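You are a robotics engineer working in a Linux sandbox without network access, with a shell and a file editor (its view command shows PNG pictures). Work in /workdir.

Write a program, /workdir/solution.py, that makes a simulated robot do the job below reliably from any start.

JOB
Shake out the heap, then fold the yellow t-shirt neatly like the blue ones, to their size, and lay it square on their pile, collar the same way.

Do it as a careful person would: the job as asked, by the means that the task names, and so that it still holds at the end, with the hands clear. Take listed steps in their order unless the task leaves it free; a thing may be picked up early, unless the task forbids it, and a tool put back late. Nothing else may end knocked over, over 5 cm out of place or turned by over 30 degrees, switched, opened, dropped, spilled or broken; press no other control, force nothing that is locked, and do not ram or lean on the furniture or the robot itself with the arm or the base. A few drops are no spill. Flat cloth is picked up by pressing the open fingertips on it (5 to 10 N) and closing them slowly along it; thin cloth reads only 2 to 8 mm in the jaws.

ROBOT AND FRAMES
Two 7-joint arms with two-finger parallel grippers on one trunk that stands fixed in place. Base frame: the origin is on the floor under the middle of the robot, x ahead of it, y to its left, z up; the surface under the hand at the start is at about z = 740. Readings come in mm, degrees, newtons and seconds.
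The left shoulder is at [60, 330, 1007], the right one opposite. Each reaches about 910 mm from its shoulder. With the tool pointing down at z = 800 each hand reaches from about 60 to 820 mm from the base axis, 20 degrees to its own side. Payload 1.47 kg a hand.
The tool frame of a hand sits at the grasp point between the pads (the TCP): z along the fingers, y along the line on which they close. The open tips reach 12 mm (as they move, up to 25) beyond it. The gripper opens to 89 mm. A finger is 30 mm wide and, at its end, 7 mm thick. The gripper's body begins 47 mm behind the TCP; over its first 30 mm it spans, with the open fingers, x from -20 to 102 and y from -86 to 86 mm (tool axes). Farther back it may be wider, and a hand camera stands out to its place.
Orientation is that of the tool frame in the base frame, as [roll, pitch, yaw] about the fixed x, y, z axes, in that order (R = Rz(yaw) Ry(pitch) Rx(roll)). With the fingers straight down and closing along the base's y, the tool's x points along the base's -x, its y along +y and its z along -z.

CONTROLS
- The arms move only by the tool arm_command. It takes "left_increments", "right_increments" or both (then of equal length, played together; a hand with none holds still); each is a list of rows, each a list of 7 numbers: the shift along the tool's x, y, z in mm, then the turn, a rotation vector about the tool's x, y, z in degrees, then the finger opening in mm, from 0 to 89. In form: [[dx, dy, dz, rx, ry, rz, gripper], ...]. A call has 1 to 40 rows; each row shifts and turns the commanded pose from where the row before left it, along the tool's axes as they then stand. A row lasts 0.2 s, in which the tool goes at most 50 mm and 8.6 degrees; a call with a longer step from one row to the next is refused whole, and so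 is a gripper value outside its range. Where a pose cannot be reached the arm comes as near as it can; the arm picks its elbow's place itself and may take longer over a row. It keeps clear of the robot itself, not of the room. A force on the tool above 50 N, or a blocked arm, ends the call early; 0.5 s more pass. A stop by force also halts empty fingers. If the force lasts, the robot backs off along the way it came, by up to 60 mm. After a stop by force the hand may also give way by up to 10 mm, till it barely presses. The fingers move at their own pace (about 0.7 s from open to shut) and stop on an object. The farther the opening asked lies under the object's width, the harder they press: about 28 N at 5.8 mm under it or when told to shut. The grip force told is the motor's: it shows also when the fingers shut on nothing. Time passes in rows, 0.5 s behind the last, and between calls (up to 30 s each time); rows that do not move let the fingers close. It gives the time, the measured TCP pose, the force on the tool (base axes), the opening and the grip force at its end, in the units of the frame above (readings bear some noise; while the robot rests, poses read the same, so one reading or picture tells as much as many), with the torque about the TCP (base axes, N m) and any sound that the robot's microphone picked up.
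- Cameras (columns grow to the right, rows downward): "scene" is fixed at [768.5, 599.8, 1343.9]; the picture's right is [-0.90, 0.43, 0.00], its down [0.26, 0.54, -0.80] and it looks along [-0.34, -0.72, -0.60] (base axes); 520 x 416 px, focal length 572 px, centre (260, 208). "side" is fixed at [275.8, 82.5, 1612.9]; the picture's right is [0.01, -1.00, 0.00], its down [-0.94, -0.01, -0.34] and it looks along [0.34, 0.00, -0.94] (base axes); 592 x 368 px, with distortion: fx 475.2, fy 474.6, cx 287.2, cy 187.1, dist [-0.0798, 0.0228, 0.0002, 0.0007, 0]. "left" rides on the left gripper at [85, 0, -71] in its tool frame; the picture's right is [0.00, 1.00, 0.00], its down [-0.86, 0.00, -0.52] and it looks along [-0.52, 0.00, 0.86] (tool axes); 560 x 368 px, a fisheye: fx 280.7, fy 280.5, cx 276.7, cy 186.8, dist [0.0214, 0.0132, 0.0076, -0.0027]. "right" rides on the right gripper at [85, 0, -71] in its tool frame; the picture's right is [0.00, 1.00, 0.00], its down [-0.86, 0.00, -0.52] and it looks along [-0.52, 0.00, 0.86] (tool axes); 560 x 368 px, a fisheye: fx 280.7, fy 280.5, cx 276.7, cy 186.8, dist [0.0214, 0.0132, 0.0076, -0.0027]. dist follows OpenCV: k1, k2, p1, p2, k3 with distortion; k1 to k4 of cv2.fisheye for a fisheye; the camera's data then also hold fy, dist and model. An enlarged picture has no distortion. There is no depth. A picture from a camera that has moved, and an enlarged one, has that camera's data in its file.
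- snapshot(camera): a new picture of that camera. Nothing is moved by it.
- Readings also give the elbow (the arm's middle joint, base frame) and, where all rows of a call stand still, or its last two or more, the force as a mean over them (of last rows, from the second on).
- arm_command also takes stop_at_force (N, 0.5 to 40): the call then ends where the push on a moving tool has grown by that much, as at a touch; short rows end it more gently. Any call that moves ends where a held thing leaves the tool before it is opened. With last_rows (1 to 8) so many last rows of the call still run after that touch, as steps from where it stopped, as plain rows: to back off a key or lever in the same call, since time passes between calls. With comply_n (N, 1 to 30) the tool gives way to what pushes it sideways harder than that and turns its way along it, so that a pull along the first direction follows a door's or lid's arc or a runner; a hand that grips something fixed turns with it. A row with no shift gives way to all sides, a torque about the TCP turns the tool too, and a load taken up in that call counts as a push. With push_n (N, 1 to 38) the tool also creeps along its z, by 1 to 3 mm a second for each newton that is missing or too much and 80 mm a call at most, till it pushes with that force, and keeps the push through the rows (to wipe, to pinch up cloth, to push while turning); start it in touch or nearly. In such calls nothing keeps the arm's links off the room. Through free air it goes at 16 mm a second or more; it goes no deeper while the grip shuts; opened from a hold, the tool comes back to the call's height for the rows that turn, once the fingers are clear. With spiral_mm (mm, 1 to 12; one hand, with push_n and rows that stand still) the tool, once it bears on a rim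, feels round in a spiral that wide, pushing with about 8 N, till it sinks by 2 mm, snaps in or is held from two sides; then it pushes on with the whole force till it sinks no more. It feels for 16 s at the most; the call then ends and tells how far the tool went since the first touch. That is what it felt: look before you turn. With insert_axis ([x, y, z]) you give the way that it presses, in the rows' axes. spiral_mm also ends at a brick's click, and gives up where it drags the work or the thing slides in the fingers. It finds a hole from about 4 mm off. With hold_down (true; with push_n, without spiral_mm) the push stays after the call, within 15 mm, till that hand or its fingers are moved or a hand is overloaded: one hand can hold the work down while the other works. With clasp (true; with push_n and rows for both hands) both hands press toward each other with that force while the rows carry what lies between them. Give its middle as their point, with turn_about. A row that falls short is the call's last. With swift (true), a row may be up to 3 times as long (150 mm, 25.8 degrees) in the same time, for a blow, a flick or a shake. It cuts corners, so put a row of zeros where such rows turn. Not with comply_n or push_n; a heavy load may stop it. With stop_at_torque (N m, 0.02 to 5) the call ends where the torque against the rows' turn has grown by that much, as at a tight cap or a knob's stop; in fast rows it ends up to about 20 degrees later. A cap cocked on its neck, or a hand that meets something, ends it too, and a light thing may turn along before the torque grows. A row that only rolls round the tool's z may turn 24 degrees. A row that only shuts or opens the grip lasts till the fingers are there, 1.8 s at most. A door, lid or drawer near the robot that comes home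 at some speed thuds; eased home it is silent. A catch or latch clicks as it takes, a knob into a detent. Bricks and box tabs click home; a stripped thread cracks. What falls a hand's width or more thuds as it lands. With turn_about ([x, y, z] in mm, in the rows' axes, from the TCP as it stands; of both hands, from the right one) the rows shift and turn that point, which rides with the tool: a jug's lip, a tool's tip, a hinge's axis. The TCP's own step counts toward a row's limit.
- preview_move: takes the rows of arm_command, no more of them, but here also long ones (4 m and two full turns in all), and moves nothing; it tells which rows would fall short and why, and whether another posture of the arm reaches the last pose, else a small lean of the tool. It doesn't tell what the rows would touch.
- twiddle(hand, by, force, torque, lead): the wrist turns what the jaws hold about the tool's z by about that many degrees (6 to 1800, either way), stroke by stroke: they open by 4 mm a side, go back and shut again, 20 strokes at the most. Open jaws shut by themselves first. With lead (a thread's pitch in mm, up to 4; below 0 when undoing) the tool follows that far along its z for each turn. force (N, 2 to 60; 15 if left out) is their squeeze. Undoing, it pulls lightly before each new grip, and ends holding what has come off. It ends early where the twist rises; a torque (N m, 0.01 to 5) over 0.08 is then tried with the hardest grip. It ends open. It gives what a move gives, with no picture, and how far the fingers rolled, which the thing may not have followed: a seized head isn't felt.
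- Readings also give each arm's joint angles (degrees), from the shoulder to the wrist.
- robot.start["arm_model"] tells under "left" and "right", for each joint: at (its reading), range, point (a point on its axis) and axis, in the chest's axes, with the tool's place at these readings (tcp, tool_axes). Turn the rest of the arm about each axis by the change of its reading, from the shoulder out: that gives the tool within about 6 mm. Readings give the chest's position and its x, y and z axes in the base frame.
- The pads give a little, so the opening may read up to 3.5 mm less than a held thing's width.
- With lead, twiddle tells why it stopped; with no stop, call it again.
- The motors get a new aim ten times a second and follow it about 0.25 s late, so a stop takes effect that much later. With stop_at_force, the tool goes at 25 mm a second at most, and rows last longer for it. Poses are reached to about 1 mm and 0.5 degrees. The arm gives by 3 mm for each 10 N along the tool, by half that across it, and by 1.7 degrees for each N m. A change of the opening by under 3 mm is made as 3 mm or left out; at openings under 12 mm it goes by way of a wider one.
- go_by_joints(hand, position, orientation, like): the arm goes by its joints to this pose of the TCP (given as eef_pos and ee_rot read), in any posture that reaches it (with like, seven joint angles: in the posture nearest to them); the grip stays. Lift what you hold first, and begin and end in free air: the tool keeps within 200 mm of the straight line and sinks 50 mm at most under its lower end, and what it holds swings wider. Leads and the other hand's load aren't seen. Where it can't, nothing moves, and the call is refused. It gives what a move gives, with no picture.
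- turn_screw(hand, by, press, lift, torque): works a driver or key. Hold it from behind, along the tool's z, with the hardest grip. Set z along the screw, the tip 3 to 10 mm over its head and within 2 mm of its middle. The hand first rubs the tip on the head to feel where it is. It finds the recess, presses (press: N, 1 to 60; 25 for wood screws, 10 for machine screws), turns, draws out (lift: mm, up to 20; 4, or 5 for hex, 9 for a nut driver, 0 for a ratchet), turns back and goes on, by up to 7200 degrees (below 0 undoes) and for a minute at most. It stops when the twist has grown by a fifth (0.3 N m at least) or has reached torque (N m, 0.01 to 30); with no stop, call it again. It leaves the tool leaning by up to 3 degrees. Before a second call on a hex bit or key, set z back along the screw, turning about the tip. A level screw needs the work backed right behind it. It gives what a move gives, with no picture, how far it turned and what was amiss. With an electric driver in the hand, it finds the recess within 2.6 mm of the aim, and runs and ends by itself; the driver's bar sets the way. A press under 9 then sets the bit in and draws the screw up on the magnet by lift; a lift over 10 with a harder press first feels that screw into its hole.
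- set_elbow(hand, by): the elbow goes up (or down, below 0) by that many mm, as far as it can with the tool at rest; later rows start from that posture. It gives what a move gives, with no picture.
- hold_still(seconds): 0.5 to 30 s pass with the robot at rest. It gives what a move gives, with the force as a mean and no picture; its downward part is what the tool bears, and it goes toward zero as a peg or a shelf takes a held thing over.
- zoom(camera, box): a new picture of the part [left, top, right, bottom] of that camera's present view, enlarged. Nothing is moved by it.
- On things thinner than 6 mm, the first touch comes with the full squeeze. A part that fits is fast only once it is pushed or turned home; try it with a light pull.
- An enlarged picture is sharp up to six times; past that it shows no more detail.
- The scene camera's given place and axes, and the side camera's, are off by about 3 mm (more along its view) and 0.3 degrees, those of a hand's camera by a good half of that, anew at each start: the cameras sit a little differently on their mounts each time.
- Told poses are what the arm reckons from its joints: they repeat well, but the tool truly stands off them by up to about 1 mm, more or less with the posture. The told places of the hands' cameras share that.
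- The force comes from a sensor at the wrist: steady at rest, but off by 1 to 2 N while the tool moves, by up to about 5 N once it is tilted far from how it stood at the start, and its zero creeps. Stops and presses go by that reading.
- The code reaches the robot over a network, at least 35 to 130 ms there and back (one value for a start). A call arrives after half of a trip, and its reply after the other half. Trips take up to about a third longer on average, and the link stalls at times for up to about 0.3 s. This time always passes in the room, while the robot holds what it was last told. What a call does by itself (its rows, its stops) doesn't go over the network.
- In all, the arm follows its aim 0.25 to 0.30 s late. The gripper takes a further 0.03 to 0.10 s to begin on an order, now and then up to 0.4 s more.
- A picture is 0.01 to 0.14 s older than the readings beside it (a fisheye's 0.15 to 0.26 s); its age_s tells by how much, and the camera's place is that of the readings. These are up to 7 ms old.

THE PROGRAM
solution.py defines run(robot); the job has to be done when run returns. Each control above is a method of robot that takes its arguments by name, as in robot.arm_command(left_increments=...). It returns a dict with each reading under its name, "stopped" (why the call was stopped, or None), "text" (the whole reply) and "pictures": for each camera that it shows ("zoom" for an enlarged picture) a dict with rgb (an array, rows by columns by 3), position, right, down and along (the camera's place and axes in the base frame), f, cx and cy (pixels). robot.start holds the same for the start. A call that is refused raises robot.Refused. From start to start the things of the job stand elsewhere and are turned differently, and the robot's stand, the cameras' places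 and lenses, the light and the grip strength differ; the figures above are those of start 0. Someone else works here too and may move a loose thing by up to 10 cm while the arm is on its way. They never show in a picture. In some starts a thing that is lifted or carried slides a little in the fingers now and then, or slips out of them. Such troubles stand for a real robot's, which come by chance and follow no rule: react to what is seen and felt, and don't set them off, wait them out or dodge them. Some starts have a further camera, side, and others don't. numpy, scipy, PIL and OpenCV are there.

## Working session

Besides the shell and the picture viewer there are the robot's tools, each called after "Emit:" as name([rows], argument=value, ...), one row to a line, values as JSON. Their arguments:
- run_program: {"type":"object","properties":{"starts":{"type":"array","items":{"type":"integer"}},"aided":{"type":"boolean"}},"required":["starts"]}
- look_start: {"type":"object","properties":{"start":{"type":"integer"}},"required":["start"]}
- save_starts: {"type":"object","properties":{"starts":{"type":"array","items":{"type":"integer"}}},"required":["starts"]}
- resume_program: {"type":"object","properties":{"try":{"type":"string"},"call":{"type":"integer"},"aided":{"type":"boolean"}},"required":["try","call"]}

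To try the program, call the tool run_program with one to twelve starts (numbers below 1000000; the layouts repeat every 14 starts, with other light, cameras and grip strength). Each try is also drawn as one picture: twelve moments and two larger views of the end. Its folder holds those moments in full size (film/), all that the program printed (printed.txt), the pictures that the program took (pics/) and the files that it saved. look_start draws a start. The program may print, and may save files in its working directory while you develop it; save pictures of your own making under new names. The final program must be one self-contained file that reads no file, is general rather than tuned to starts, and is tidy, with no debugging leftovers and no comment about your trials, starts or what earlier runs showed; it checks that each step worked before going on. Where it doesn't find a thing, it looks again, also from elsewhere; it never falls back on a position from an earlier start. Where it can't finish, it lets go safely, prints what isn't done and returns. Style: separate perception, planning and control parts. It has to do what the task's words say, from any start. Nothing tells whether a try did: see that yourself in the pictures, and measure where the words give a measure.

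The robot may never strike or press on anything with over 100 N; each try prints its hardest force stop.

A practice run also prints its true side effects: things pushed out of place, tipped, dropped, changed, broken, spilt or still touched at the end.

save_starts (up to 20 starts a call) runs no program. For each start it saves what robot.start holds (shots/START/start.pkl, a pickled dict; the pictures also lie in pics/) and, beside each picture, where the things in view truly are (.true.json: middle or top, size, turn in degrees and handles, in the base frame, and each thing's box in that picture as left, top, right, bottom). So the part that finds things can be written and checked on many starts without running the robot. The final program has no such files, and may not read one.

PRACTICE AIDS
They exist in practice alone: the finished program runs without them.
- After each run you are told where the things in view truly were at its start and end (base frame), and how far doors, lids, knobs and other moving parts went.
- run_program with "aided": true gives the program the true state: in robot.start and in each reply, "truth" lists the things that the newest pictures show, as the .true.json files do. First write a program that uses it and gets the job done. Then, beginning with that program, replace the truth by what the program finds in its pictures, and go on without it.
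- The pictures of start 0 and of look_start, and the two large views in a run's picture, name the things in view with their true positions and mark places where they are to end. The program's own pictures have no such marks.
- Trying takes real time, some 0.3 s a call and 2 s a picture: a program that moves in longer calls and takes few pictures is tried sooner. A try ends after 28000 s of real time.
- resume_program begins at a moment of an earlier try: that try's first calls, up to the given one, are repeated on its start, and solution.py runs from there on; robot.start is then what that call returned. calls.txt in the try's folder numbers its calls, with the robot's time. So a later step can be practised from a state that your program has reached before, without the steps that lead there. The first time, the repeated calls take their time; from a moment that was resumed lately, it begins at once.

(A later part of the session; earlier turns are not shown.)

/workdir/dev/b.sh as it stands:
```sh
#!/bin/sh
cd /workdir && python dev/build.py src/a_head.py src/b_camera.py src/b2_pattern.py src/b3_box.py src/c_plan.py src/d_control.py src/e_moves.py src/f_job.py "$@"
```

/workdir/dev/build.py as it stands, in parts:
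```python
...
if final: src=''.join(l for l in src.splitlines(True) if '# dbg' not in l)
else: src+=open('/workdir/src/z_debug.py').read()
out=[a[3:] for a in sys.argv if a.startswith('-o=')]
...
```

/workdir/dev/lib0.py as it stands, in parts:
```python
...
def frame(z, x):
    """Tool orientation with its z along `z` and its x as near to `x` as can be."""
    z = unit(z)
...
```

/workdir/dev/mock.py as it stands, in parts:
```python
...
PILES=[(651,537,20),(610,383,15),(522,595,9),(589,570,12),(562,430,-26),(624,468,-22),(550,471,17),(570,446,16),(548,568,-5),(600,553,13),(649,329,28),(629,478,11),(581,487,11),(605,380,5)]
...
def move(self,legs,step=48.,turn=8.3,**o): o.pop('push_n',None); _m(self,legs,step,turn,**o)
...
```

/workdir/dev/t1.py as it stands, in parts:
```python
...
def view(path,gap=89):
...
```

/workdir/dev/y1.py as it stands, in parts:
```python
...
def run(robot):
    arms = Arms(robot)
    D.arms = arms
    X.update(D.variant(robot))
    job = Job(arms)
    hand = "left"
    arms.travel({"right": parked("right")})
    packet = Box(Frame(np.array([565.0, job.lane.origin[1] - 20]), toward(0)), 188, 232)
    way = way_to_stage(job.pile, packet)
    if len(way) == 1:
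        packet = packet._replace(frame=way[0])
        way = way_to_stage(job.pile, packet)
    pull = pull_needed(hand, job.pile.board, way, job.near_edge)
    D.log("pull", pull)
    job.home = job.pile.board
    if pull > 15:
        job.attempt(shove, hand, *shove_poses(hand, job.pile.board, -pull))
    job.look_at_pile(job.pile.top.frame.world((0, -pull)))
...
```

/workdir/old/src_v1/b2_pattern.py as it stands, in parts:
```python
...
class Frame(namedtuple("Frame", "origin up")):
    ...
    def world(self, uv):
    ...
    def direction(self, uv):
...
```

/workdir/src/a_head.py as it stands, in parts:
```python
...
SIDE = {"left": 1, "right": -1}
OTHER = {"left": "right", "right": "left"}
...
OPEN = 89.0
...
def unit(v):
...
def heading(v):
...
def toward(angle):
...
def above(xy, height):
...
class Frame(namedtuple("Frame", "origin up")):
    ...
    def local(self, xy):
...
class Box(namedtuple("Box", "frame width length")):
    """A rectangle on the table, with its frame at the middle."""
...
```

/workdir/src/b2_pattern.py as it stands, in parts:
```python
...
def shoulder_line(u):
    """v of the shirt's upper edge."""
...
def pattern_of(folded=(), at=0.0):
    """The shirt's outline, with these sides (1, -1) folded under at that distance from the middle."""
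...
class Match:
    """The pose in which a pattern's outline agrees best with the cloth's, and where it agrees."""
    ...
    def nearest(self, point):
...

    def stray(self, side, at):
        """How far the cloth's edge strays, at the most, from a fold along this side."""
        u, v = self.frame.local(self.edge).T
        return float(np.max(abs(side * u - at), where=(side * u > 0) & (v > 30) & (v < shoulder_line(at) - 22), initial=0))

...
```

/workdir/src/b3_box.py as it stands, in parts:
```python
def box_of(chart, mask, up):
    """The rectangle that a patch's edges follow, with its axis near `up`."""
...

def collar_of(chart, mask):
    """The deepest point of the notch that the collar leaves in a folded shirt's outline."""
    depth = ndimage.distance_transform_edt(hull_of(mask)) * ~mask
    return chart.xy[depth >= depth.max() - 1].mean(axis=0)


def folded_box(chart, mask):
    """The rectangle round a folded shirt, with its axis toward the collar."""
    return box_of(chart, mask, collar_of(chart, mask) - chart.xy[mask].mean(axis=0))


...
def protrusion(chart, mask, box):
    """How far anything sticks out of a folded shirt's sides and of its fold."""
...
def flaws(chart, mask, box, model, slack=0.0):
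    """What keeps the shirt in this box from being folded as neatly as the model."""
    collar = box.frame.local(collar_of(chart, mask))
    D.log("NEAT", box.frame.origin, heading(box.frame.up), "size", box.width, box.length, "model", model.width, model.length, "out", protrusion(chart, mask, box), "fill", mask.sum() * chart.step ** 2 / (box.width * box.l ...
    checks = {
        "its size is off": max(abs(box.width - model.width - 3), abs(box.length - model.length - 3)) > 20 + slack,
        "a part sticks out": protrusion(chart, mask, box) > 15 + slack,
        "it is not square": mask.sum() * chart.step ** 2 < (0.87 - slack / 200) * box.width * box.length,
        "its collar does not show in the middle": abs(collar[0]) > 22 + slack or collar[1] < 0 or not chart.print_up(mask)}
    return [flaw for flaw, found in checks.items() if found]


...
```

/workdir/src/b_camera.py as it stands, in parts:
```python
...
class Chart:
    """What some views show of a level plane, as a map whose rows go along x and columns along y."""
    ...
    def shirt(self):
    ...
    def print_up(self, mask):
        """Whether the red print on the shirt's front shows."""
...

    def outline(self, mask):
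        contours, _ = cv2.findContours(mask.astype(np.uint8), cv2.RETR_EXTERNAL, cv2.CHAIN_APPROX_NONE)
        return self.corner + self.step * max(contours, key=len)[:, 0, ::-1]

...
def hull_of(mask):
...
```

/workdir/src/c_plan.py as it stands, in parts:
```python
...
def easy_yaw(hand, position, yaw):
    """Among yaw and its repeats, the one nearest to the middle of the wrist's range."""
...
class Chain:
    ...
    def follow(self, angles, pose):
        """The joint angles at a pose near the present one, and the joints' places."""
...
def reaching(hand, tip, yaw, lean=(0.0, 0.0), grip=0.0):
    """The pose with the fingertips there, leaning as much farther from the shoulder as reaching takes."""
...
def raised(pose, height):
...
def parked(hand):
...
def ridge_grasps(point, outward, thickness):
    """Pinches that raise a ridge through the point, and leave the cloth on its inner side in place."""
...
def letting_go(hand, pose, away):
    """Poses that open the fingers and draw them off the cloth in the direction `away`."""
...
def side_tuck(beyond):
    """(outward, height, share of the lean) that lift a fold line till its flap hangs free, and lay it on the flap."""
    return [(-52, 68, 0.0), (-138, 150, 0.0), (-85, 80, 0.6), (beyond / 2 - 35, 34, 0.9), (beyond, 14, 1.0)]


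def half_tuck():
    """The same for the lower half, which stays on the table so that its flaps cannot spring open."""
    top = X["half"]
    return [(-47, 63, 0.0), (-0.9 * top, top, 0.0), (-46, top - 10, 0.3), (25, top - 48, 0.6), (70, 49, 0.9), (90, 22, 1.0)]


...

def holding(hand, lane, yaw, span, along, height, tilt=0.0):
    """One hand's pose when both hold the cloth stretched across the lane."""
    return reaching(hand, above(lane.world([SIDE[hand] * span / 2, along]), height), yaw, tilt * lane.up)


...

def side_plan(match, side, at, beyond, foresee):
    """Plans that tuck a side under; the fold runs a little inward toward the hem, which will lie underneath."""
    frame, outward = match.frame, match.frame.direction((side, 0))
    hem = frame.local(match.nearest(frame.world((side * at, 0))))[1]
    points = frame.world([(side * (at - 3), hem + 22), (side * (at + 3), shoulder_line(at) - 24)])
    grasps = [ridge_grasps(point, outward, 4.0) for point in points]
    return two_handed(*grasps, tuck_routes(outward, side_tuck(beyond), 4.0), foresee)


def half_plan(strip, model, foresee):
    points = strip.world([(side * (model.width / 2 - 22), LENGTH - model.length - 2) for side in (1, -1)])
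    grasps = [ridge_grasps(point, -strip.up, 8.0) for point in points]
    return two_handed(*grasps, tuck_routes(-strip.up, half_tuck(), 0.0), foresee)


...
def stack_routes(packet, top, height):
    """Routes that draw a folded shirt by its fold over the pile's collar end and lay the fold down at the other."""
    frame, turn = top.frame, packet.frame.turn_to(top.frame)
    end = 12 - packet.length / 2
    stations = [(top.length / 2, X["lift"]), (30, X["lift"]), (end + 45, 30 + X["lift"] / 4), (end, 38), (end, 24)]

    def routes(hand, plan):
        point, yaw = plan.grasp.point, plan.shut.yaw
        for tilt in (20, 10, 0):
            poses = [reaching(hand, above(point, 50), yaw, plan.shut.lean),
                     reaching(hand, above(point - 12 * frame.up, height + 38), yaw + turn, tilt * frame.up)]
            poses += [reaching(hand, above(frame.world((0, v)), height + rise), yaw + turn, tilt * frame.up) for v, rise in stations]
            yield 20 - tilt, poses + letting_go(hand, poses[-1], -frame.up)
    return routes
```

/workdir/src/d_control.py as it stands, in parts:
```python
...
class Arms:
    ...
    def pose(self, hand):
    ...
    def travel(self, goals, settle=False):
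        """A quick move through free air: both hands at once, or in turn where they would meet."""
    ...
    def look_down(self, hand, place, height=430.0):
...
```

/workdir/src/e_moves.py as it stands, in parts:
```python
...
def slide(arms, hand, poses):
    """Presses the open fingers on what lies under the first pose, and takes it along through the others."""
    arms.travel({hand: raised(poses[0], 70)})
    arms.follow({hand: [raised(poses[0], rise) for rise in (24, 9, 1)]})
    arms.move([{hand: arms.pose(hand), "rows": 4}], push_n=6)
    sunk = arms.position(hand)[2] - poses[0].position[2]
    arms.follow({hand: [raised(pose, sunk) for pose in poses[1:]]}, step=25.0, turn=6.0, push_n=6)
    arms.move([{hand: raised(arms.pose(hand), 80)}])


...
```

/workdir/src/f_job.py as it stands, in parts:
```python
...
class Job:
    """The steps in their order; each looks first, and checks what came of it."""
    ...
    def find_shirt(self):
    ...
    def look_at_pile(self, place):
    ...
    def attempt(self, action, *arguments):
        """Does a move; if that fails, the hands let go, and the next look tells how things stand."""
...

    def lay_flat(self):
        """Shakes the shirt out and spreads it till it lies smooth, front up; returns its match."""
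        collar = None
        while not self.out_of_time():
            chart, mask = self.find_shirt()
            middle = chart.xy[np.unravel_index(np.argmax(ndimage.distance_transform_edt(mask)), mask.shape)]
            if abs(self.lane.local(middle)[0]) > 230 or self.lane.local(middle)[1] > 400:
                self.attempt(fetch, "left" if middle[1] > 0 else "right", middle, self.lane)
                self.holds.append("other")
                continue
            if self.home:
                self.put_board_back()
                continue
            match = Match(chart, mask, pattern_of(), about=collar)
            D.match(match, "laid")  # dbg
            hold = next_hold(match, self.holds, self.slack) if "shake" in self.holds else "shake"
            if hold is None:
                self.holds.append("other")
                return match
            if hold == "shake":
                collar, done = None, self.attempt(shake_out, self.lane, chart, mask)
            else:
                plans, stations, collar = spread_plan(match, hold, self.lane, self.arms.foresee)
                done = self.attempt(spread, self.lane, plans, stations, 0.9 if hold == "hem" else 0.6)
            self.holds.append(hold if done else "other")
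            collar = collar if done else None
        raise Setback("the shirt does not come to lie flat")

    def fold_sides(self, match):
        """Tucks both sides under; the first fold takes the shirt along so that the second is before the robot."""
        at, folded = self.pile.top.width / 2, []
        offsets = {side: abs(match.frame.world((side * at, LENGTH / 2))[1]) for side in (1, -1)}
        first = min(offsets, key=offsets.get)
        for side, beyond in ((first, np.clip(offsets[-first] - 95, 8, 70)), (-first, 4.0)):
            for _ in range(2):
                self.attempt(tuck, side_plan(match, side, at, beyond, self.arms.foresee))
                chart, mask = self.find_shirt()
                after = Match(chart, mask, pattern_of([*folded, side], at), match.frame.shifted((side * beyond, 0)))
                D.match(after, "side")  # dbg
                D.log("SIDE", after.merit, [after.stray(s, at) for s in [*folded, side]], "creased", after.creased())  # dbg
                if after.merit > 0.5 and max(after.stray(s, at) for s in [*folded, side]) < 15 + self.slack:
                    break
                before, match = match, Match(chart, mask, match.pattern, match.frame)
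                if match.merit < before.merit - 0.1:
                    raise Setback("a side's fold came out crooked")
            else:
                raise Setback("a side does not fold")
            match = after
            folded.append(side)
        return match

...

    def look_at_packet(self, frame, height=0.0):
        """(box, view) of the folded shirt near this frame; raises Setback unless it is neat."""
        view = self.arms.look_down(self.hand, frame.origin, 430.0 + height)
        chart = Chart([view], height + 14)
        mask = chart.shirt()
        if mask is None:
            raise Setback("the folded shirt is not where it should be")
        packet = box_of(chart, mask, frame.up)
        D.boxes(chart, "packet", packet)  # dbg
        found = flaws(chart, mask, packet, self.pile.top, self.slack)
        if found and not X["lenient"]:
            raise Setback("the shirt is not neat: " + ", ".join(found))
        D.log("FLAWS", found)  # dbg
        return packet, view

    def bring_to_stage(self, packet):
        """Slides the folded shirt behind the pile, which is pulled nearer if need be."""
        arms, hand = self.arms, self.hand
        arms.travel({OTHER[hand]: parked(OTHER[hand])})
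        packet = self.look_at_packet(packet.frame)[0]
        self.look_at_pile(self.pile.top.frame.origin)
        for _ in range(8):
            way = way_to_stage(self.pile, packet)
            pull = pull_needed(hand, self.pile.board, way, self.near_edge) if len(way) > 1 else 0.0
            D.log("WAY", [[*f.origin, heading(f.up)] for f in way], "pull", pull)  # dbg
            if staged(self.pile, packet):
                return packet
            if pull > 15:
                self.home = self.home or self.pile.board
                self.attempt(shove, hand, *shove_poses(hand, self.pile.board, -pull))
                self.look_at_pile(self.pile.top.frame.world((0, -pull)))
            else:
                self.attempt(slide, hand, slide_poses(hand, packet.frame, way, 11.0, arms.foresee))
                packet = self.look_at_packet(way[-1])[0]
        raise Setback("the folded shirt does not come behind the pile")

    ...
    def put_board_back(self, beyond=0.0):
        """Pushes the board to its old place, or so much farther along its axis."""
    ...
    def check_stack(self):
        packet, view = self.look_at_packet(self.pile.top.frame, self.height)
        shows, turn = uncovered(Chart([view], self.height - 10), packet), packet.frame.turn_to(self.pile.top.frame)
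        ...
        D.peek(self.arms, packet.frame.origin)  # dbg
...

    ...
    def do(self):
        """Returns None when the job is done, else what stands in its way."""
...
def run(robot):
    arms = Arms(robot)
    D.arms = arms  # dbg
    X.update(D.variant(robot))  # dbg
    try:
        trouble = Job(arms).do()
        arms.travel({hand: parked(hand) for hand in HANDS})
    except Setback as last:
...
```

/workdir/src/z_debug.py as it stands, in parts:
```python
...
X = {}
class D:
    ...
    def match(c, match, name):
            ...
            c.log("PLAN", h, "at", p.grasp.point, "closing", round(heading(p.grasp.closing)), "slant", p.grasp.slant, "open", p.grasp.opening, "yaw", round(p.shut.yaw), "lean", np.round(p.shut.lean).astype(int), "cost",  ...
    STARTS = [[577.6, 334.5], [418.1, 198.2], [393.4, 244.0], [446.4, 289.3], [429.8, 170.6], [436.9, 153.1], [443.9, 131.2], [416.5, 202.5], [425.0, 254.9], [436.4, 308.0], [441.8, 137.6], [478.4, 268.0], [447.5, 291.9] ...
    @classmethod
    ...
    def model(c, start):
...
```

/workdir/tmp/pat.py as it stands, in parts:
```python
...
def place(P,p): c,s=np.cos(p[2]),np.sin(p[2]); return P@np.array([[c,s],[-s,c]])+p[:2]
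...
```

View /workdir/tmp/m1.jpg

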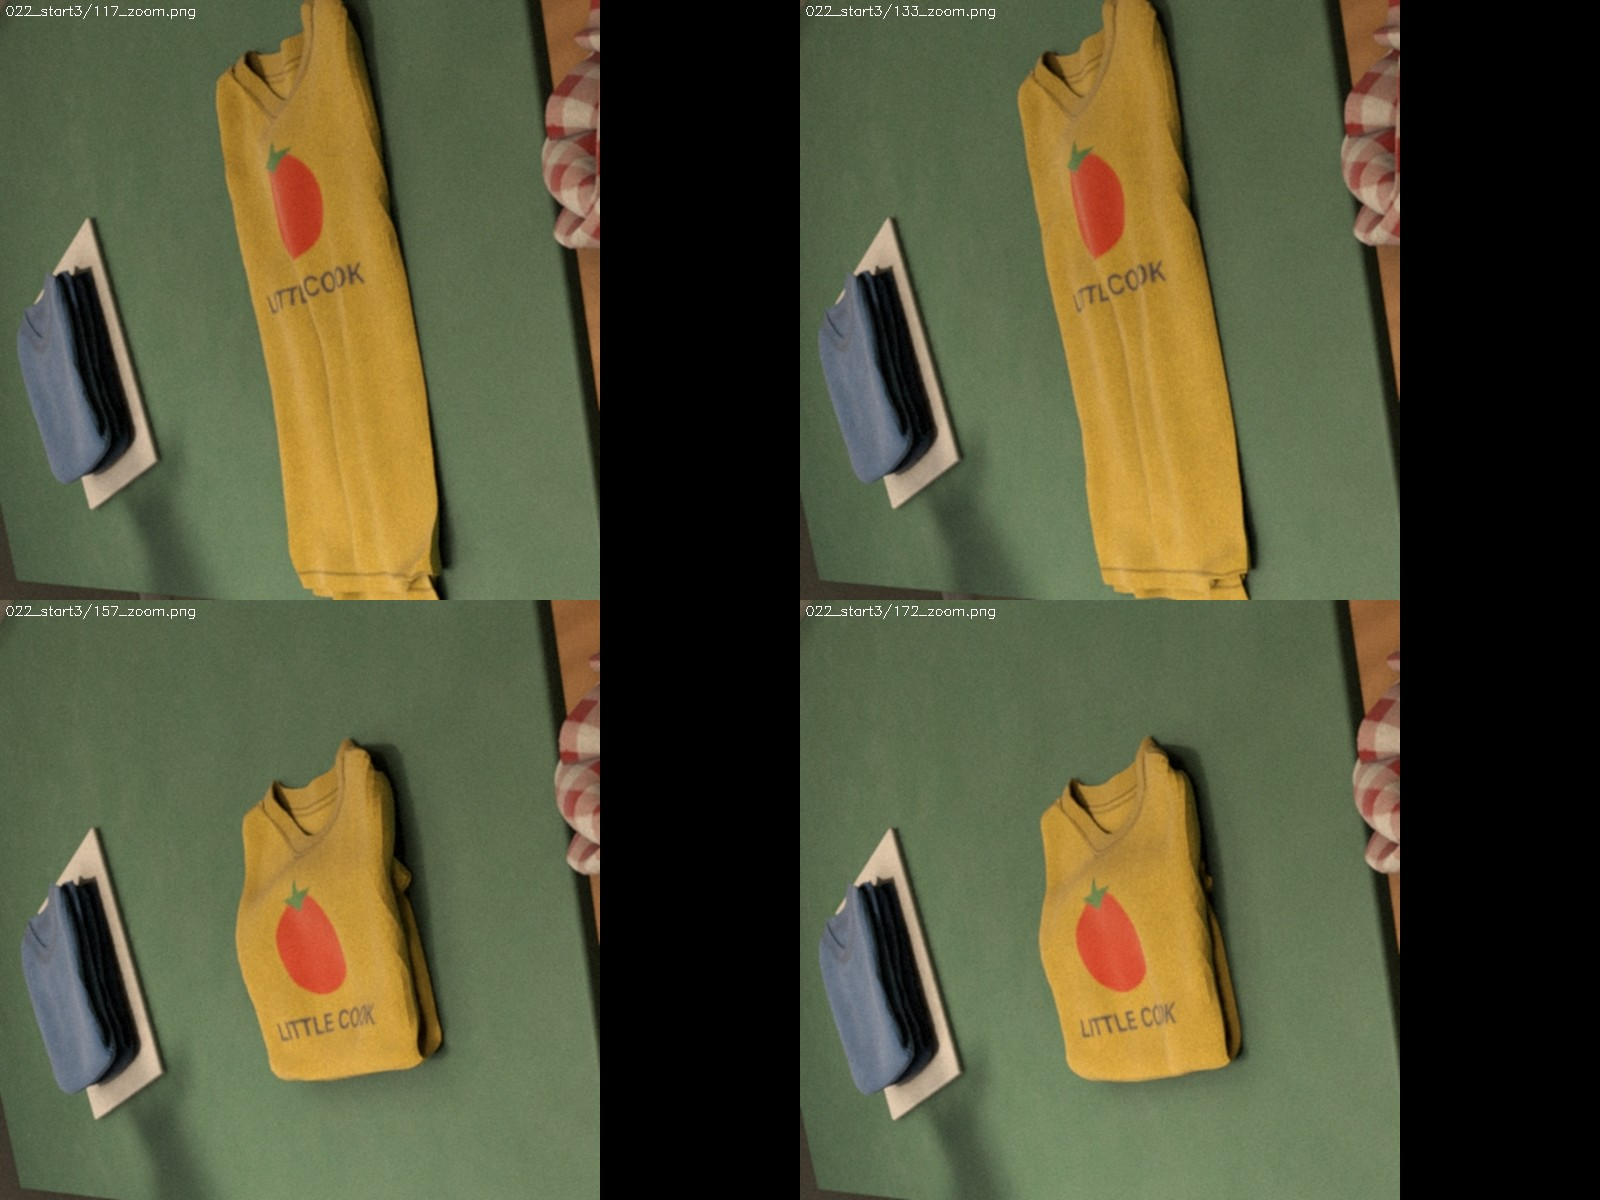

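```bash
cd /workdir; cat > dev/t4.py <<'E'
import sys,re
sys.argv,args=sys.argv[:1],sys.argv[1:]
exec(open('/workdir/dev/t1.py').read().split("if __name__")[0])
for s in args[1:]:
    d=f'/workdir/runs/{args[0]}_start{s}'
    log=open(d+'/log.txt').read()
    up=toward(float(re.findall(r'STATE.* up (\S+)',log)[-1]))
    P=sorted(glob.glob(d+'/pics/*_left.png')+glob.glob(d+'/pics/*_right.png'))
    pairs=[(a,b) for a,b in zip(P,P[1:]) if a.endswith('left.png') and b.endswith('right.png') and int(b.split('/')[-1][:3])==int(a.split('/')[-1][:3])+1]
    out=[]
    for k,(a,b) in enumerate(pairs[-4:-1]):
        c=Chart([view(a),view(b)]); m=c.shirt()
        ms=[Match(c,m,pattern_of(f,91),about=up) for f in ([[]],[[1],[-1]],[[1,-1]])[k]]
        M=max(ms,key=lambda x:x.merit); u,v=M.frame.local(M.edge).T
        out.append(' '.join(f"{np.median(u[(sd*u>40)&(abs(v-x)<18)]):4.0f}" for x in (40,170) for sd in (1,-1))+f" a{heading(M.frame.up)-heading(up):.0f}")
    print(s,' | '.join(out))
E
python dev/t4.py 021 14 15 17 18 19 20 21 22 23 24 26 27
```

```text
14  150 -154  152 -154 a0 |  149  -89  152  -86 a-0 |   82  -88   87  -87 a-0
15  149 -159  155 -154 a1 |  157 -157  160 -157 a0 |   86  -88   83  -81 a-0
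17  153 -151  155 -156 a0 |  141  -86  149  -88 a-1 |   89  -88   86  -88 a-1
18  159 -157  155 -155 a0 |   88 -153   87 -153 a0 |   85  -83   83  -83 a0
19  160 -152  153 -151 a-0 |   93 -137   90 -140 a1 |   89  -91   87  -85 a-0
20  159 -159  154 -152 a0 |   90 -154   83 -147 a-1 |   85  -82   82  -85 a-1
21  149 -155  152 -158 a0 |   85 -154   88 -155 a-1 |   83  -84   84  -82 a-0
22  158 -158  158 -159 a0 |  148  -88  152  -88 a-2 |   82  -86   85  -85 a-1
23  153 -157  154 -150 a-0 |  145  -87  150  -80 a-1 |   82  -82   83  -83 a-1
24  149 -159  151 -157 a0 |   90 -156   86 -154 a1 |   82  -80   79  -82 a0
26  150 -158  152 -154 a0 |  139  -89  145  -91 a-3 |   87  -91   88  -88 a-1
27  152 -142  154 -147 a0 |   86 -138   90 -138 a-0 |   83  -86   85  -84 a0
```

```bash
cd /workdir; cp -r src old/src_v2; python - <<'E'
def sub(p,old,new):
    s=open(p).read(); assert s.count(old)==1,(p,old,s.count(old)); open(p,'w').write(s.replace(old,new))
def cut(p,a,b,new):
    s=open(p).read(); i=s.index(a); j=s.index(b,i) if b else len(s); open(p,'w').write(s[:i]+new+s[j:])
P='src/c_plan.py'
cut(P,'def half_tuck():','def holding(','''# The same for the lower half, which stays on the table so that its flaps cannot spring open.
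HALF_TUCK = [(-47, 63, 0.0), (-135, 150, 0.0), (-46, 140, 0.3), (25, 102, 0.6), (70, 49, 0.9), (90, 22, 1.0)]


def tuck_routes(outward, stations, tension):
    """Routes along a tuck's stations, on which each hand draws outward along the fold by `tension`.

    The fingers lean so that the flap points under the cloth; the less they can, the farther they trail it at the end.
    """
    def for_points(left, right):
        def routes(hand, plan):
            apart = SIDE[hand] * unit(left - right)
            sideways = plan.shut.lean - (plan.shut.lean @ outward) * outward
            for tilt, dodge in ((32, 0), (32, 16), (20, 0), (20, 16), (8, 0), (8, 16), (0, 0)):
                last = (max(stations[-1][0], 4 + X["trail"] * (32 - tilt)), *stations[-1][1:])
                poses = [reaching(hand, above(plan.grasp.point + along * outward + (2 + tension * (1 - share)) * apart, rise),
                                  plan.shut.yaw, sideways - share * (tilt * outward + dodge * apart))
                         for along, rise, share in [*stations[:-1], last]]
                yield 0.7 * (32 + poses[-1].lean @ outward) + 0.3 * dodge, poses + letting_go(hand, poses[-1], outward)
        return routes
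    return for_points


''')
sub(P,'half_tuck(), 0.0','HALF_TUCK, 0.0')
sub(P,'''    return [(-52, 68, 0.0), (-138, 150, 0.0), (-85, 80, 0.6), (beyond / 2 - 35, 34, 0.9), (beyond, 14, 1.0)]
''','''    return [(-52, 68, 0.0), (-138, 150, 0.0), (-85, 80, 0.6), (beyond / 3 - 35, 34, 0.9), (beyond, 14, 1.0)]
''')
cut(P,'def side_plan(','    grasps = [ridge_grasps(point, outward, 4.0)','''def side_plan(match, side, at, beyond, foresee):
    """Plans that tuck a side under. At the hem, the fold runs so far inward that the flap is wide enough to stay put."""
    frame, outward = match.frame, match.frame.direction((side, 0))
    inner = np.clip(match.half_width(side, 40) - X["flap"], at - X["floor"], at - 3)
    hem = frame.local(match.nearest(frame.world((side * inner, 0))))[1]
    points = frame.world([(side * inner, hem + 22), (side * (at + 1), shoulder_line(at) - 24)])
    D.log("INNER", match.half_width(side, 40), inner)  # dbg
''')
sub(P,'''    end = 12 - packet.length / 2
    stations = [(top.length / 2, X["lift"]), (30, X["lift"]), (end + 45, 30 + X["lift"] / 4), (end, 38), (end, 24)]
''','''    end = 21 - packet.length / 2
    stations = [(top.length / 2, 62), (30, 62), (end + 45, 46), (end, 38), (end, 24)]
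''')
open(P,'a').write('''

def pat_poses(hand, top, height):
    """The poses in which the shut fingers press the folds of the shirt on the pile, along its sides and its end."""
    side, end = top.width / 2 - 20, top.length / 2 - 24
    rim = [(side, v) for v in np.linspace(0.7 * end, -end, 4)] + [(side / 3, -end)]
    points = top.frame.world(rim + [(-u, v) for u, v in rim[::-1]])
    yaw = easy_yaw(hand, top.frame.origin, heading(top.frame.up))
    return [reaching(hand, above(point, height + 11), yaw) for point in points]
''')
sub('src/b2_pattern.py','''    def stray(self''','''    def half_width(self, side, v):
        """How far out the cloth's edge runs on this side, that far up from the hem."""
        edge = self.frame.local(self.edge) * [side, 1]
        near = edge[(edge[:, 0] > 40) & (abs(edge[:, 1] - v) < 18)]
        return float(np.median(near[:, 0])) if len(near) else 0.0

    def stray(self''')
B='src/b3_box.py'
cut(B,'def collar_of(','def folded_box','''def collar_of(chart, mask, within=True):
    """The deepest point of the notch that the collar leaves in a folded shirt's outline."""
    depth = ndimage.distance_transform_edt(hull_of(mask)) * (~mask & within)
    return chart.xy[depth >= depth.max() - 1].mean(axis=0)


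''')
cut(B,'    collar = box.frame.local(collar_of','    D.log("NEAT"','''    collar = box.frame.local(collar_of(chart, mask, box.frame.local(chart.xy)[..., 1] > box.length / 2 - 24))
''')
cut(B,'        "its size is off"','    return [flaw','''        "its size is off": max(abs(box.width - model.width - 5), abs(box.length - model.length - 5)) > 17 + slack,
        "a part sticks out": protrusion(chart, mask, box) > 10.5 + 0.6 * slack,
        "it is not square": mask.sum() * chart.step ** 2 < (0.88 - slack / 300) * box.width * box.length,
        "its collar does not show in the middle": abs(collar[0]) > 22 + slack or not chart.print_up(mask)}
''')
M='src/e_moves.py'
sub(M,'''    arms.move([{hand: raised(arms.pose(hand), 80)}])
''','''    opened = arms.pose(hand)._replace(grip=OPEN)
    arms.follow({hand: [raised(opened, 6), raised(opened, 80)]})


def pat(arms, hand, poses):
    """Presses the fingertips down into each of these poses in turn."""
    arms.travel({hand: raised(poses[0], 90)})
    arms.follow({hand: [raised(pose, rise) for pose in poses for rise in (48, 0, 0, 48)]}, rows=[2, 2, 1, 2] * len(poses))
    arms.move([{hand: raised(poses[-1], 110)}])
''')
J='src/f_job.py'
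sub(J,'np.clip(offsets[-first] - 95, 8, 70)','np.clip(offsets[-first] - 95, 32, 70)')
sub(J,'''    def look_at_packet(self, frame, height=0.0):
        """(box, view) of the folded shirt near this frame; raises Setback unless it is neat."""''','''    def look_at_packet(self, frame, slack, height=0.0):
        """(box, view) of the folded shirt near this frame; raises Setback unless it is neat."""''')
sub(J,'self.pile.top, self.slack)\n        if found','self.pile.top, slack)\n        if found')
sub(J,'self.look_at_packet(packet.frame)[0]','self.look_at_packet(packet.frame, self.slack)[0]')
sub(J,'self.look_at_packet(way[-1])[0]','self.look_at_packet(way[-1], self.slack + 3)[0]')
sub(J,'self.look_at_packet(self.pile.top.frame, self.height)','self.look_at_packet(self.pile.top.frame, 8.0, self.height)')
sub(J,'''        self.home = self.home or self.pile.board
        self.put_board_back(-slid / 2)
''','''        self.attempt(pat, self.hand, pat_poses(self.hand, self.pile.top, self.height))
        self.home = self.home or self.pile.board
        self.put_board_back(-slid / 2)
''')
sub(J,'''            middle = chart.xy[np.unravel_index(np.argmax(ndimage.distance_transform_edt(mask)), mask.shape)]
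            if abs(self.lane.local(middle)[0]) > 230 or self.lane.local(middle)[1] > 400:
                self.attempt(fetch, "left" if middle[1] > 0 else "right", middle, self.lane)
                self.holds.append("other")
                continue
''','''            u, v = self.lane.local(chart.heart(mask))
            if abs(u) > 230 or v > 400:
                self.bring_to_lane(chart.heart(mask))
                continue
''')
sub(J,'''    def lay_flat(self):''','''    def bring_to_lane(self, place):
        hand = "left" if place[1] > 0 else "right"
        self.arms.travel({OTHER[hand]: parked(OTHER[hand])})
        chart = Chart([self.arms.look_down(hand, place)], 30.0)
        mask = chart.shirt()
        self.attempt(fetch, hand, place if mask is None else chart.heart(mask), self.lane)
        self.holds.append("other")

    def lay_flat(self):''')
sub('src/b_camera.py','''    def outline(self, mask):''','''    def heart(self, mask):
        """The point that lies deepest inside a patch."""
        return self.xy[np.unravel_index(np.argmax(ndimage.distance_transform_edt(mask)), mask.shape)]

    def outline(self, mask):''')
sub(J,'''    X.update(D.variant(robot))  # dbg
    try:
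        trouble = Job(arms).do()
''','''    try:
        job = Job(arms)
        X.update(D.variant(job))  # dbg
        trouble = job.do()
        AFTER(job)  # dbg
''')
Z='src/z_debug.py'
cut(Z,'    STARTS = ','    MODEL = ','''    PILES = [(651,537),(610,383),(522,595),(589,570),(562,430),(624,468),(550,471),(570,446),(548,568),(600,553),(649,329),(629,478),(581,487),(605,380)]
    YAWS = [20,15,9,12,-26,-22,17,16,-5,13,28,11,11,5]
    @classmethod
    def variant(c, job):
        f = job.pile.top.frame
        n = int(np.argmin(np.linalg.norm(np.array(c.PILES) - f.origin, axis=1) + 3 * abs(np.array(c.YAWS) - heading(f.up))))
        v = VARIANT(n)
        c.log("layout", n, v)
        return v
''')
E
cat > dev/v6.py <<'E'


def VARIANT(n):
    kind = dict(flap=72, floor=22, trail=0.4) if n in (1, 3, 6, 9, 10, 11, 13) else dict(flap=66, floor=16, trail=0.8)
    return dict(kind, lenient=True, limit=400, fetch=n in (0, 1, 4, 6, 8, 9))


def AFTER(job):
    if X["fetch"]:
        D.log("AFTER")
        chart, mask = job.find_shirt()
        D.chart(chart, "after", [chart.heart(mask)], [], mask)
        job.bring_to_lane(chart.heart(mask))
        chart, mask = job.find_shirt()
        D.chart(chart, "after", [chart.heart(mask)], [], mask)
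        job.look_at_pile(job.pile.top.frame.origin)
E
dev/b.sh dev/v6.py; grep -n "variant\|VARIANT\|X\[" dev/mock.py | head; timeout 550 python dev/mock.py "[0,10]" 1 2>&1 | tail -8; grep -E "INNER|layout" tmp/mock0/log.txt
```

```text
reach 87.6 left 36 [369. 238. 777.] [  -9.   -4.   14.  161. -103.    2.  173.]
reach 92.7 left 35 [336. 238. 858.] [ 42. -38. -26. 169. -33.  38. 119.]
reach 211.7 left 4 [350. 430. 764.] [-52.  -4.  18. 171. -54.  -7.  40.]
Not done: the yellow t-shirt is not neatly on the pile (the pile is not to be seen).
t 254.9 cpu 24
== layout 10 class 1
The yellow t-shirt lies folded on the pile.
t 234.6 cpu 22
  10.7     1s layout 0 {flap:66 floor:16 trail:0.8 lenient:True limit:400 fetch:True}
  98.9     5s INNER 160 89
 114.8    12s INNER 160 89
```

```bash
cd /workdir; cat > dev/t5.py <<'E'
import sys,re
sys.argv,args=sys.argv[:1],sys.argv[1:]
exec(open('/workdir/dev/t1.py').read().split("if __name__")[0])
class D:
    @staticmethod
    def log(*a): D.last=a
for s in args[1:]:
    d=f'/workdir/runs/{args[0]}_start{s}'
    log=open(d+'/log.txt').read()
    ups=[float(m) for m in re.findall(r'NEAT \[.*?\] (\S+)',log)]
    zs=[]
    for f in sorted(glob.glob(d+'/pics/*_zoom.png')):
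        im=cv2.imread(f); h,w=im.shape[:2]; c=im[h//2-30:h//2+30,w//2-30:w//2+30].reshape(-1,3).mean(0)
        n=int(f.split('/')[-1][:3])
        if c[2]>1.6*c[0]+10 and glob.glob(f'{d}/pics/{n-1:03d}_left.png'): zs.append(f'{d}/pics/{n-1:03d}_left.png')
    k=len(ups)-1
    out=[]
    for f,h,up,sl in [(zs[i],14,ups[i],3*(i>0)) for i in range(k)]+[(zs[-1],62,ups[-1],8)]:
        c=Chart([view(f)],h); m=c.shirt(); bx=box_of(c,m,toward(up)); fl=flaws(c,m,bx,Box(bx.frame,182,220),sl)
        out.append(f"{bx.width:.0f} c{D.last[14].round()} "+','.join(x[:8] for x in fl))
    print(s,' | '.join(out))
E
python dev/t5.py 021 14 15 17 18 19 20 21 22 23 24 26 27
```

```text
14 190 c[  4. 102.]  | 193 c[  5. 103.]  | 193 c[ -0. 111.] 
15 190 c[ 10. 110.] a part s,it is no | 192 c[  8. 109.] a part s | 204 c[ 11. 110.] a part s,it is no
17 206 c[ -7. 102.] its size,a part s | 206 c[-12. 103.] a part s | 216 c[-19. 107.] its size,a part s,it is no
18 200 c[ -4. 105.]  | 200 c[ -4. 100.]  | 199 c[ -1. 101.]  | 203 c[  5. 109.] 
19 205 c[ 14. 102.] its size | 200 c[  6. 103.]  | 203 c[ 14. 101.] 
20 202 c[  7. 102.]  | 203 c[  6. 100.]  | 200 c[  3. 103.]  | 201 c[  1. 105.] 
21 200 c[  9. 105.]  | 202 c[  4. 103.]  | 201 c[  9. 105.]  | 199 c[ -2. 103.] 
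22 194 c[  1. 100.]  | 192 c[ -3. 103.]  | 187 c[ 12. 104.] 
23 187 c[  2. 101.]  | 190 c[  5. 101.]  | 188 c[  7. 106.] 
24 197 c[  0. 103.]  | 198 c[ -2. 102.]  | 198 c[  0. 103.]  | 194 c[ -8. 105.] 
26 213 c[ -8. 106.] its size,a part s,it is no | 214 c[-15. 106.] its size | 213 c[-13. 108.] its size
27 218 c[ -4. 101.] its size | 216 c[ -4. 104.] its size | 218 c[ -5. 104.] its size
```

Emit:
run_program(starts=[28,29,31,32,33,34,35,36,37,38,40,41], aided=true)

```text
start 28: the program ran to its end; ended at 451 s after 211 calls; force stops 0; side effects: none; picture: runs/023_start28/film.png
truly, at the start (base frame, mm): yellow t-shirt middle [554.0, 148.0, 775.0], its own corners (two of the hem, then the upper outer ends) [[562.0, 192.0, 741.0], [582.0, 142.0, 742.0], [564.0, 33.0, 741.0], [497.0, 188.0, 741.0]], the middle of its top edge [554.0, 119.0, 796.0], 18% lying open; napkin middle [619.0, -275.0, 753.0], its own corners [[577.0, -242.0, 741.0], [625.0, -181.0, 743.0], [789.0, -252.0, 741.0], [544.0, -397.0, 741.0]], 41% lying open; folded blue t-shirt middle [651.0, 537.0, 779.0], turned -70.0 degrees; folded blue t-shirt middle [660.0, 546.0, 758.0], turned -72.0 degrees; white laundry board middle [655.0, 543.0, 744.0], turned -71.0 degrees
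truly, at the end (base frame, mm): yellow t-shirt middle [559.0, 70.0, 775.0], its own corners (two of the hem, then the upper outer ends) [[486.0, 107.0, 744.0], [557.0, 102.0, 742.0], [644.0, 55.0, 741.0], [593.0, 113.0, 748.0]], the middle of its top edge [522.0, 48.0, 742.0], 18% lying open
setback: a side's fold came out crooked
setback: the shirt does not come to lie flat
Not done: the yellow t-shirt is not neatly on the pile (the shirt does not come to lie flat).

start 29: the program ran to its end; ended at 474 s after 226 calls; force stops 0; side effects: none; picture: runs/023_start29/film.png
truly, at the start (base frame, mm): yellow t-shirt middle [558.0, 44.0, 772.0], its own corners (two of the hem, then the upper outer ends) [[479.0, 40.0, 741.0], [551.0, 49.0, 741.0], [607.0, -54.0, 741.0], [503.0, 121.0, 741.0]], the middle of its top edge [642.0, 22.0, 745.0], 20% lying open; folded blue t-shirt middle [610.0, 383.0, 779.0], turned -75.0 degrees; napkin middle [620.0, -375.0, 753.0], its own corners [[577.0, -342.0, 741.0], [625.0, -281.0, 743.0], [789.0, -352.0, 741.0], [544.0, -497.0, 741.0]], 41% lying open; folded blue t-shirt middle [620.0, 395.0, 758.0], turned -78.0 degrees; white laundry board middle [614.0, 388.0, 744.0], turned -76.0 degrees
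truly, at the end (base frame, mm): yellow t-shirt middle [536.0, -12.0, 772.0], its own corners (two of the hem, then the upper outer ends) [[563.0, 69.0, 741.0], [598.0, -11.0, 776.0], [520.0, -119.0, 748.0], [587.0, 54.0, 746.0]], the middle of its top edge [518.0, -12.0, 760.0], 19% lying open
setback: a side's fold came out crooked
setback: the shirt does not come to lie flat
Not done: the yellow t-shirt is not neatly on the pile (the shirt does not come to lie flat).

start 31: the program ran to its end; ended at 468 s after 219 calls; force stops 0; side effects: none; picture: runs/023_start31/film.png
truly, at the start (base frame, mm): yellow t-shirt middle [554.0, 148.0, 775.0], its own corners (two of the hem, then the upper outer ends) [[562.0, 192.0, 741.0], [582.0, 142.0, 742.0], [564.0, 33.0, 741.0], [497.0, 188.0, 741.0]], the middle of its top edge [554.0, 119.0, 796.0], 18% lying open; folded blue t-shirt middle [589.0, 570.0, 779.0], turned -78.0 degrees; napkin middle [619.0, -275.0, 753.0], its own corners [[577.0, -242.0, 741.0], [625.0, -181.0, 743.0], [789.0, -252.0, 741.0], [544.0, -397.0, 741.0]], 41% lying open; folded blue t-shirt middle [600.0, 582.0, 758.0], turned -80.0 degrees; white laundry board middle [593.0, 576.0, 744.0], turned -79.0 degrees
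truly, at the end (base frame, mm): yellow t-shirt middle [471.0, 102.0, 748.0], its own corners (two of the hem, then the upper outer ends) [[596.0, 8.0, 745.0], [390.0, -163.0, 748.0], [648.0, 29.0, 744.0], [422.0, 301.0, 754.0]], the middle of its top edge [521.0, 261.0, 742.0], 52% lying open; folded blue t-shirt middle [589.0, 570.0, 779.0], turned -78.0 degrees
setback: a side's fold came out crooked
setback: the shirt does not come to lie flat
Not done: the yellow t-shirt is not neatly on the pile (the shirt does not come to lie flat).

start 32: the program ran to its end; ended at 348 s after 187 calls; force stops 0; side effects: none; picture: runs/023_start32/film.png
truly, at the start (base frame, mm): yellow t-shirt middle [552.0, 26.0, 772.0], its own corners (two of the hem, then the upper outer ends) [[631.0, 31.0, 741.0], [559.0, 22.0, 741.0], [503.0, 124.0, 741.0], [607.0, -51.0, 741.0]], the middle of its top edge [468.0, 48.0, 745.0], 20% lying open; napkin middle [620.0, -375.0, 753.0], its own corners [[577.0, -342.0, 741.0], [625.0, -281.0, 743.0], [789.0, -352.0, 741.0], [544.0, -497.0, 741.0]], 41% lying open; folded blue t-shirt middle [562.0, 430.0, 779.0], turned -116.0 degrees; folded blue t-shirt middle [571.0, 434.0, 758.0], turned -118.0 degrees; white laundry board middle [569.0, 431.0, 744.0], turned -117.0 degrees
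truly, at the end (base frame, mm): yellow t-shirt middle [515.0, 1.0, 771.0], its own corners (two of the hem, then the upper outer ends) [[498.0, 19.0, 743.0], [554.0, -2.0, 745.0], [582.0, -3.0, 774.0], [558.0, -31.0, 787.0]], the middle of its top edge [612.0, -31.0, 741.0], 20% lying open; folded blue t-shirt middle [562.0, 430.0, 779.0], turned -116.0 degrees; folded blue t-shirt middle [571.0, 434.0, 758.0], turned -118.0 degrees
The yellow t-shirt lies folded on the pile.

start 33: the program ran to its end; ended at 334 s after 171 calls; force stops 0; side effects: none; picture: runs/023_start33/film.png
truly, at the start (base frame, mm): yellow t-shirt middle [558.0, 44.0, 772.0], its own corners (two of the hem, then the upper outer ends) [[479.0, 40.0, 741.0], [551.0, 49.0, 741.0], [607.0, -54.0, 741.0], [503.0, 121.0, 741.0]], the middle of its top edge [642.0, 22.0, 745.0], 20% lying open; napkin middle [620.0, -375.0, 753.0], its own corners [[577.0, -342.0, 741.0], [625.0, -281.0, 743.0], [789.0, -352.0, 741.0], [544.0, -497.0, 741.0]], 41% lying open; folded blue t-shirt middle [624.0, 468.0, 779.0], turned -112.0 degrees
truly, at the end (base frame, mm): yellow t-shirt middle [613.0, 475.0, 799.0], its own corners (two of the hem, then the upper outer ends) [[715.0, 496.0, 797.0], [680.0, 389.0, 796.0], [681.0, 483.0, 795.0], [627.0, 443.0, 799.0]], the middle of its top edge [725.0, 436.0, 791.0], 30% lying open
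The yellow t-shirt lies folded on the pile.

start 34: the program ran to its end; ended at 381 s after 203 calls; force stops 0; side effects: none; picture: runs/023_start34/film.png
truly, at the start (base frame, mm): yellow t-shirt middle [552.0, 26.0, 772.0], its own corners (two of the hem, then the upper outer ends) [[631.0, 31.0, 741.0], [559.0, 22.0, 741.0], [503.0, 124.0, 741.0], [607.0, -51.0, 741.0]], the middle of its top edge [468.0, 48.0, 745.0], 20% lying open; napkin middle [620.0, -375.0, 753.0], its own corners [[577.0, -342.0, 741.0], [625.0, -281.0, 743.0], [789.0, -352.0, 741.0], [544.0, -497.0, 741.0]], 41% lying open; folded blue t-shirt middle [550.0, 471.0, 779.0], turned -73.0 degrees; folded blue t-shirt middle [559.0, 483.0, 758.0], turned -76.0 degrees
truly, at the end (base frame, mm): yellow t-shirt middle [522.0, -6.0, 777.0], its own corners (two of the hem, then the upper outer ends) [[533.0, 50.0, 745.0], [566.0, -8.0, 741.0], [572.0, 8.0, 767.0], [572.0, 6.0, 776.0]], the middle of its top edge [644.0, 9.0, 771.0], 17% lying open; folded blue t-shirt middle [544.0, 472.0, 779.0], turned -73.0 degrees; folded blue t-shirt middle [556.0, 483.0, 758.0], turned -76.0 degrees; white laundry board middle [551.0, 479.0, 744.0], turned -74.0 degrees
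The yellow t-shirt lies folded on the pile.

start 35: the program ran to its end; ended at 334 s after 180 calls; force stops 0; side effects: none; picture: runs/023_start35/film.png
truly, at the start (base frame, mm): yellow t-shirt middle [552.0, 26.0, 772.0], its own corners (two of the hem, then the upper outer ends) [[631.0, 31.0, 741.0], [559.0, 22.0, 741.0], [503.0, 124.0, 741.0], [607.0, -51.0, 741.0]], the middle of its top edge [468.0, 48.0, 745.0], 20% lying open; folded blue t-shirt middle [570.0, 446.0, 779.0], turned -74.0 degrees; folded blue t-shirt middle [580.0, 458.0, 758.0], turned -77.0 degrees; white laundry board middle [574.0, 452.0, 744.0], turned -75.0 degrees; napkin middle [620.0, -375.0, 753.0], its own corners [[577.0, -342.0, 741.0], [625.0, -281.0, 743.0], [789.0, -352.0, 741.0], [544.0, -497.0, 741.0]], 41% lying open
truly, at the end (base frame, mm): yellow t-shirt middle [558.0, 443.0, 800.0], its own corners (two of the hem, then the upper outer ends) [[632.0, 498.0, 799.0], [644.0, 431.0, 797.0], [598.0, 473.0, 806.0], [612.0, 436.0, 795.0]], the middle of its top edge [674.0, 472.0, 791.0], 31% lying open; folded blue t-shirt middle [571.0, 446.0, 779.0], turned -75.0 degrees; folded blue t-shirt middle [581.0, 458.0, 758.0], turned -78.0 degrees
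The yellow t-shirt lies folded on the pile.

start 36: the program ran to its end; ended at 605 s after 299 calls; force stops 0; side effects: none; picture: runs/023_start36/film.png
truly, at the start (base frame, mm): yellow t-shirt middle [555.0, 148.0, 775.0], its own corners (two of the hem, then the upper outer ends) [[562.0, 192.0, 741.0], [582.0, 142.0, 742.0], [564.0, 32.0, 741.0], [497.0, 188.0, 741.0]], the middle of its top edge [554.0, 118.0, 796.0], 18% lying open; napkin middle [619.0, -275.0, 753.0], its own corners [[577.0, -243.0, 741.0], [625.0, -181.0, 743.0], [789.0, -253.0, 741.0], [544.0, -397.0, 741.0]], 41% lying open; folded blue t-shirt middle [548.0, 568.0, 779.0], turned -95.0 degrees; folded blue t-shirt middle [558.0, 566.0, 758.0], turned -98.0 degrees; white laundry board middle [554.0, 572.0, 744.0], turned -97.0 degrees
truly, at the end (base frame, mm): yellow t-shirt middle [526.0, 67.0, 777.0], its own corners (two of the hem, then the upper outer ends) [[499.0, 135.0, 750.0], [558.0, 54.0, 741.0], [607.0, 88.0, 773.0], [548.0, 61.0, 787.0]], the middle of its top edge [607.0, 78.0, 742.0], 18% lying open; folded blue t-shirt middle [540.0, 570.0, 779.0], turned -95.0 degrees; folded blue t-shirt middle [552.0, 568.0, 758.0], turned -98.0 degrees; white laundry board middle [550.0, 573.0, 744.0], turned -96.0 degrees
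setback: a side's fold came out crooked
The yellow t-shirt lies folded on the pile.

start 37: the program ran to its end; ended at 459 s after 224 calls; force stops 0; side effects: none; picture: runs/023_start37/film.png
truly, at the start (base frame, mm): yellow t-shirt middle [554.0, 148.0, 775.0], its own corners (two of the hem, then the upper outer ends) [[562.0, 192.0, 741.0], [582.0, 142.0, 742.0], [564.0, 33.0, 741.0], [497.0, 188.0, 741.0]], the middle of its top edge [554.0, 119.0, 796.0], 18% lying open; napkin middle [619.0, -275.0, 753.0], its own corners [[577.0, -242.0, 741.0], [625.0, -181.0, 743.0], [789.0, -252.0, 741.0], [544.0, -397.0, 741.0]], 41% lying open
truly, at the end (base frame, mm): yellow t-shirt middle [533.0, 72.0, 774.0], its own corners (two of the hem, then the upper outer ends) [[504.0, 138.0, 742.0], [470.0, -3.0, 742.0], [575.0, -1.0, 741.0], [506.0, 124.0, 741.0]], the middle of its top edge [619.0, 78.0, 742.0], 19% lying open; folded blue t-shirt middle [600.0, 553.0, 779.0], turned -77.0 degrees
setback: a side's fold came out crooked
setback: the shirt does not come to lie flat
Not done: the yellow t-shirt is not neatly on the pile (the shirt does not come to lie flat).

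start 38: the program ran to its end; ended at 351 s after 180 calls; force stops 0; side effects: none; picture: runs/023_start38/film.png
truly, at the start (base frame, mm): yellow t-shirt middle [558.0, 44.0, 772.0], its own corners (two of the hem, then the upper outer ends) [[479.0, 40.0, 741.0], [551.0, 49.0, 741.0], [607.0, -54.0, 741.0], [503.0, 121.0, 741.0]], the middle of its top edge [642.0, 22.0, 745.0], 20% lying open; folded blue t-shirt middle [649.0, 329.0, 779.0], turned -62.0 degrees; napkin middle [620.0, -375.0, 753.0], its own corners [[577.0, -342.0, 741.0], [625.0, -281.0, 743.0], [789.0, -352.0, 741.0], [544.0, -497.0, 741.0]], 41% lying open; folded blue t-shirt middle [655.0, 333.0, 758.0], turned -64.0 degrees; white laundry board middle [651.0, 335.0, 744.0], turned -63.0 degrees
truly, at the end (base frame, mm): yellow t-shirt middle [639.0, 332.0, 800.0], its own corners (two of the hem, then the upper outer ends) [[708.0, 387.0, 797.0], [749.0, 312.0, 794.0], [647.0, 379.0, 803.0], [704.0, 328.0, 795.0]], the middle of its top edge [745.0, 394.0, 788.0], 31% lying open
The yellow t-shirt lies folded on the pile.

start 40: the program ran to its end; ended at 371 s after 187 calls; force stops 0; side effects: none; picture: runs/023_start40/film.png
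truly, at the start (base frame, mm): yellow t-shirt middle [554.0, 148.0, 775.0], its own corners (two of the hem, then the upper outer ends) [[562.0, 192.0, 741.0], [582.0, 142.0, 742.0], [564.0, 33.0, 741.0], [497.0, 188.0, 741.0]], the middle of its top edge [554.0, 119.0, 796.0], 18% lying open; napkin middle [619.0, -275.0, 753.0], its own corners [[577.0, -242.0, 741.0], [625.0, -181.0, 743.0], [789.0, -252.0, 741.0], [544.0, -397.0, 741.0]], 41% lying open; folded blue t-shirt middle [581.0, 487.0, 779.0], turned -79.0 degrees; folded blue t-shirt middle [592.0, 499.0, 758.0], turned -82.0 degrees; white laundry board middle [586.0, 493.0, 744.0], turned -81.0 degrees
truly, at the end (base frame, mm): yellow t-shirt middle [571.0, 485.0, 801.0], its own corners (two of the hem, then the upper outer ends) [[650.0, 548.0, 799.0], [650.0, 460.0, 796.0], [624.0, 481.0, 794.0], [614.0, 449.0, 807.0]], the middle of its top edge [685.0, 499.0, 791.0], 29% lying open; folded blue t-shirt middle [574.0, 486.0, 779.0], turned -80.0 degrees; folded blue t-shirt middle [587.0, 499.0, 758.0], turned -82.0 degrees
The yellow t-shirt lies folded on the pile.

start 41: the program ran to its end; ended at 462 s after 221 calls; force stops 0; side effects: none; picture: runs/023_start41/film.png
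truly, at the start (base frame, mm): yellow t-shirt middle [558.0, 44.0, 772.0], its own corners (two of the hem, then the upper outer ends) [[479.0, 40.0, 741.0], [551.0, 49.0, 741.0], [607.0, -54.0, 741.0], [503.0, 121.0, 741.0]], the middle of its top edge [642.0, 22.0, 745.0], 20% lying open; folded blue t-shirt middle [605.0, 380.0, 779.0], turned -85.0 degrees; folded blue t-shirt middle [617.0, 388.0, 758.0], turned -87.0 degrees; white laundry board middle [609.0, 385.0, 744.0], turned -86.0 degrees; napkin middle [620.0, -375.0, 753.0], its own corners [[577.0, -342.0, 741.0], [625.0, -281.0, 743.0], [789.0, -352.0, 741.0], [544.0, -497.0, 741.0]], 41% lying open
truly, at the end (base frame, mm): yellow t-shirt middle [590.0, -12.0, 748.0], its own corners (two of the hem, then the upper outer ends) [[369.0, 7.0, 742.0], [365.0, -31.0, 741.0], [683.0, 16.0, 741.0], [702.0, -39.0, 750.0]], the middle of its top edge [782.0, -16.0, 742.0], 50% lying open
setback: a side's fold came out crooked
setback: a side's fold came out crooked
Not done: the yellow t-shirt is not neatly on the pile (a side's fold came out crooked).
```

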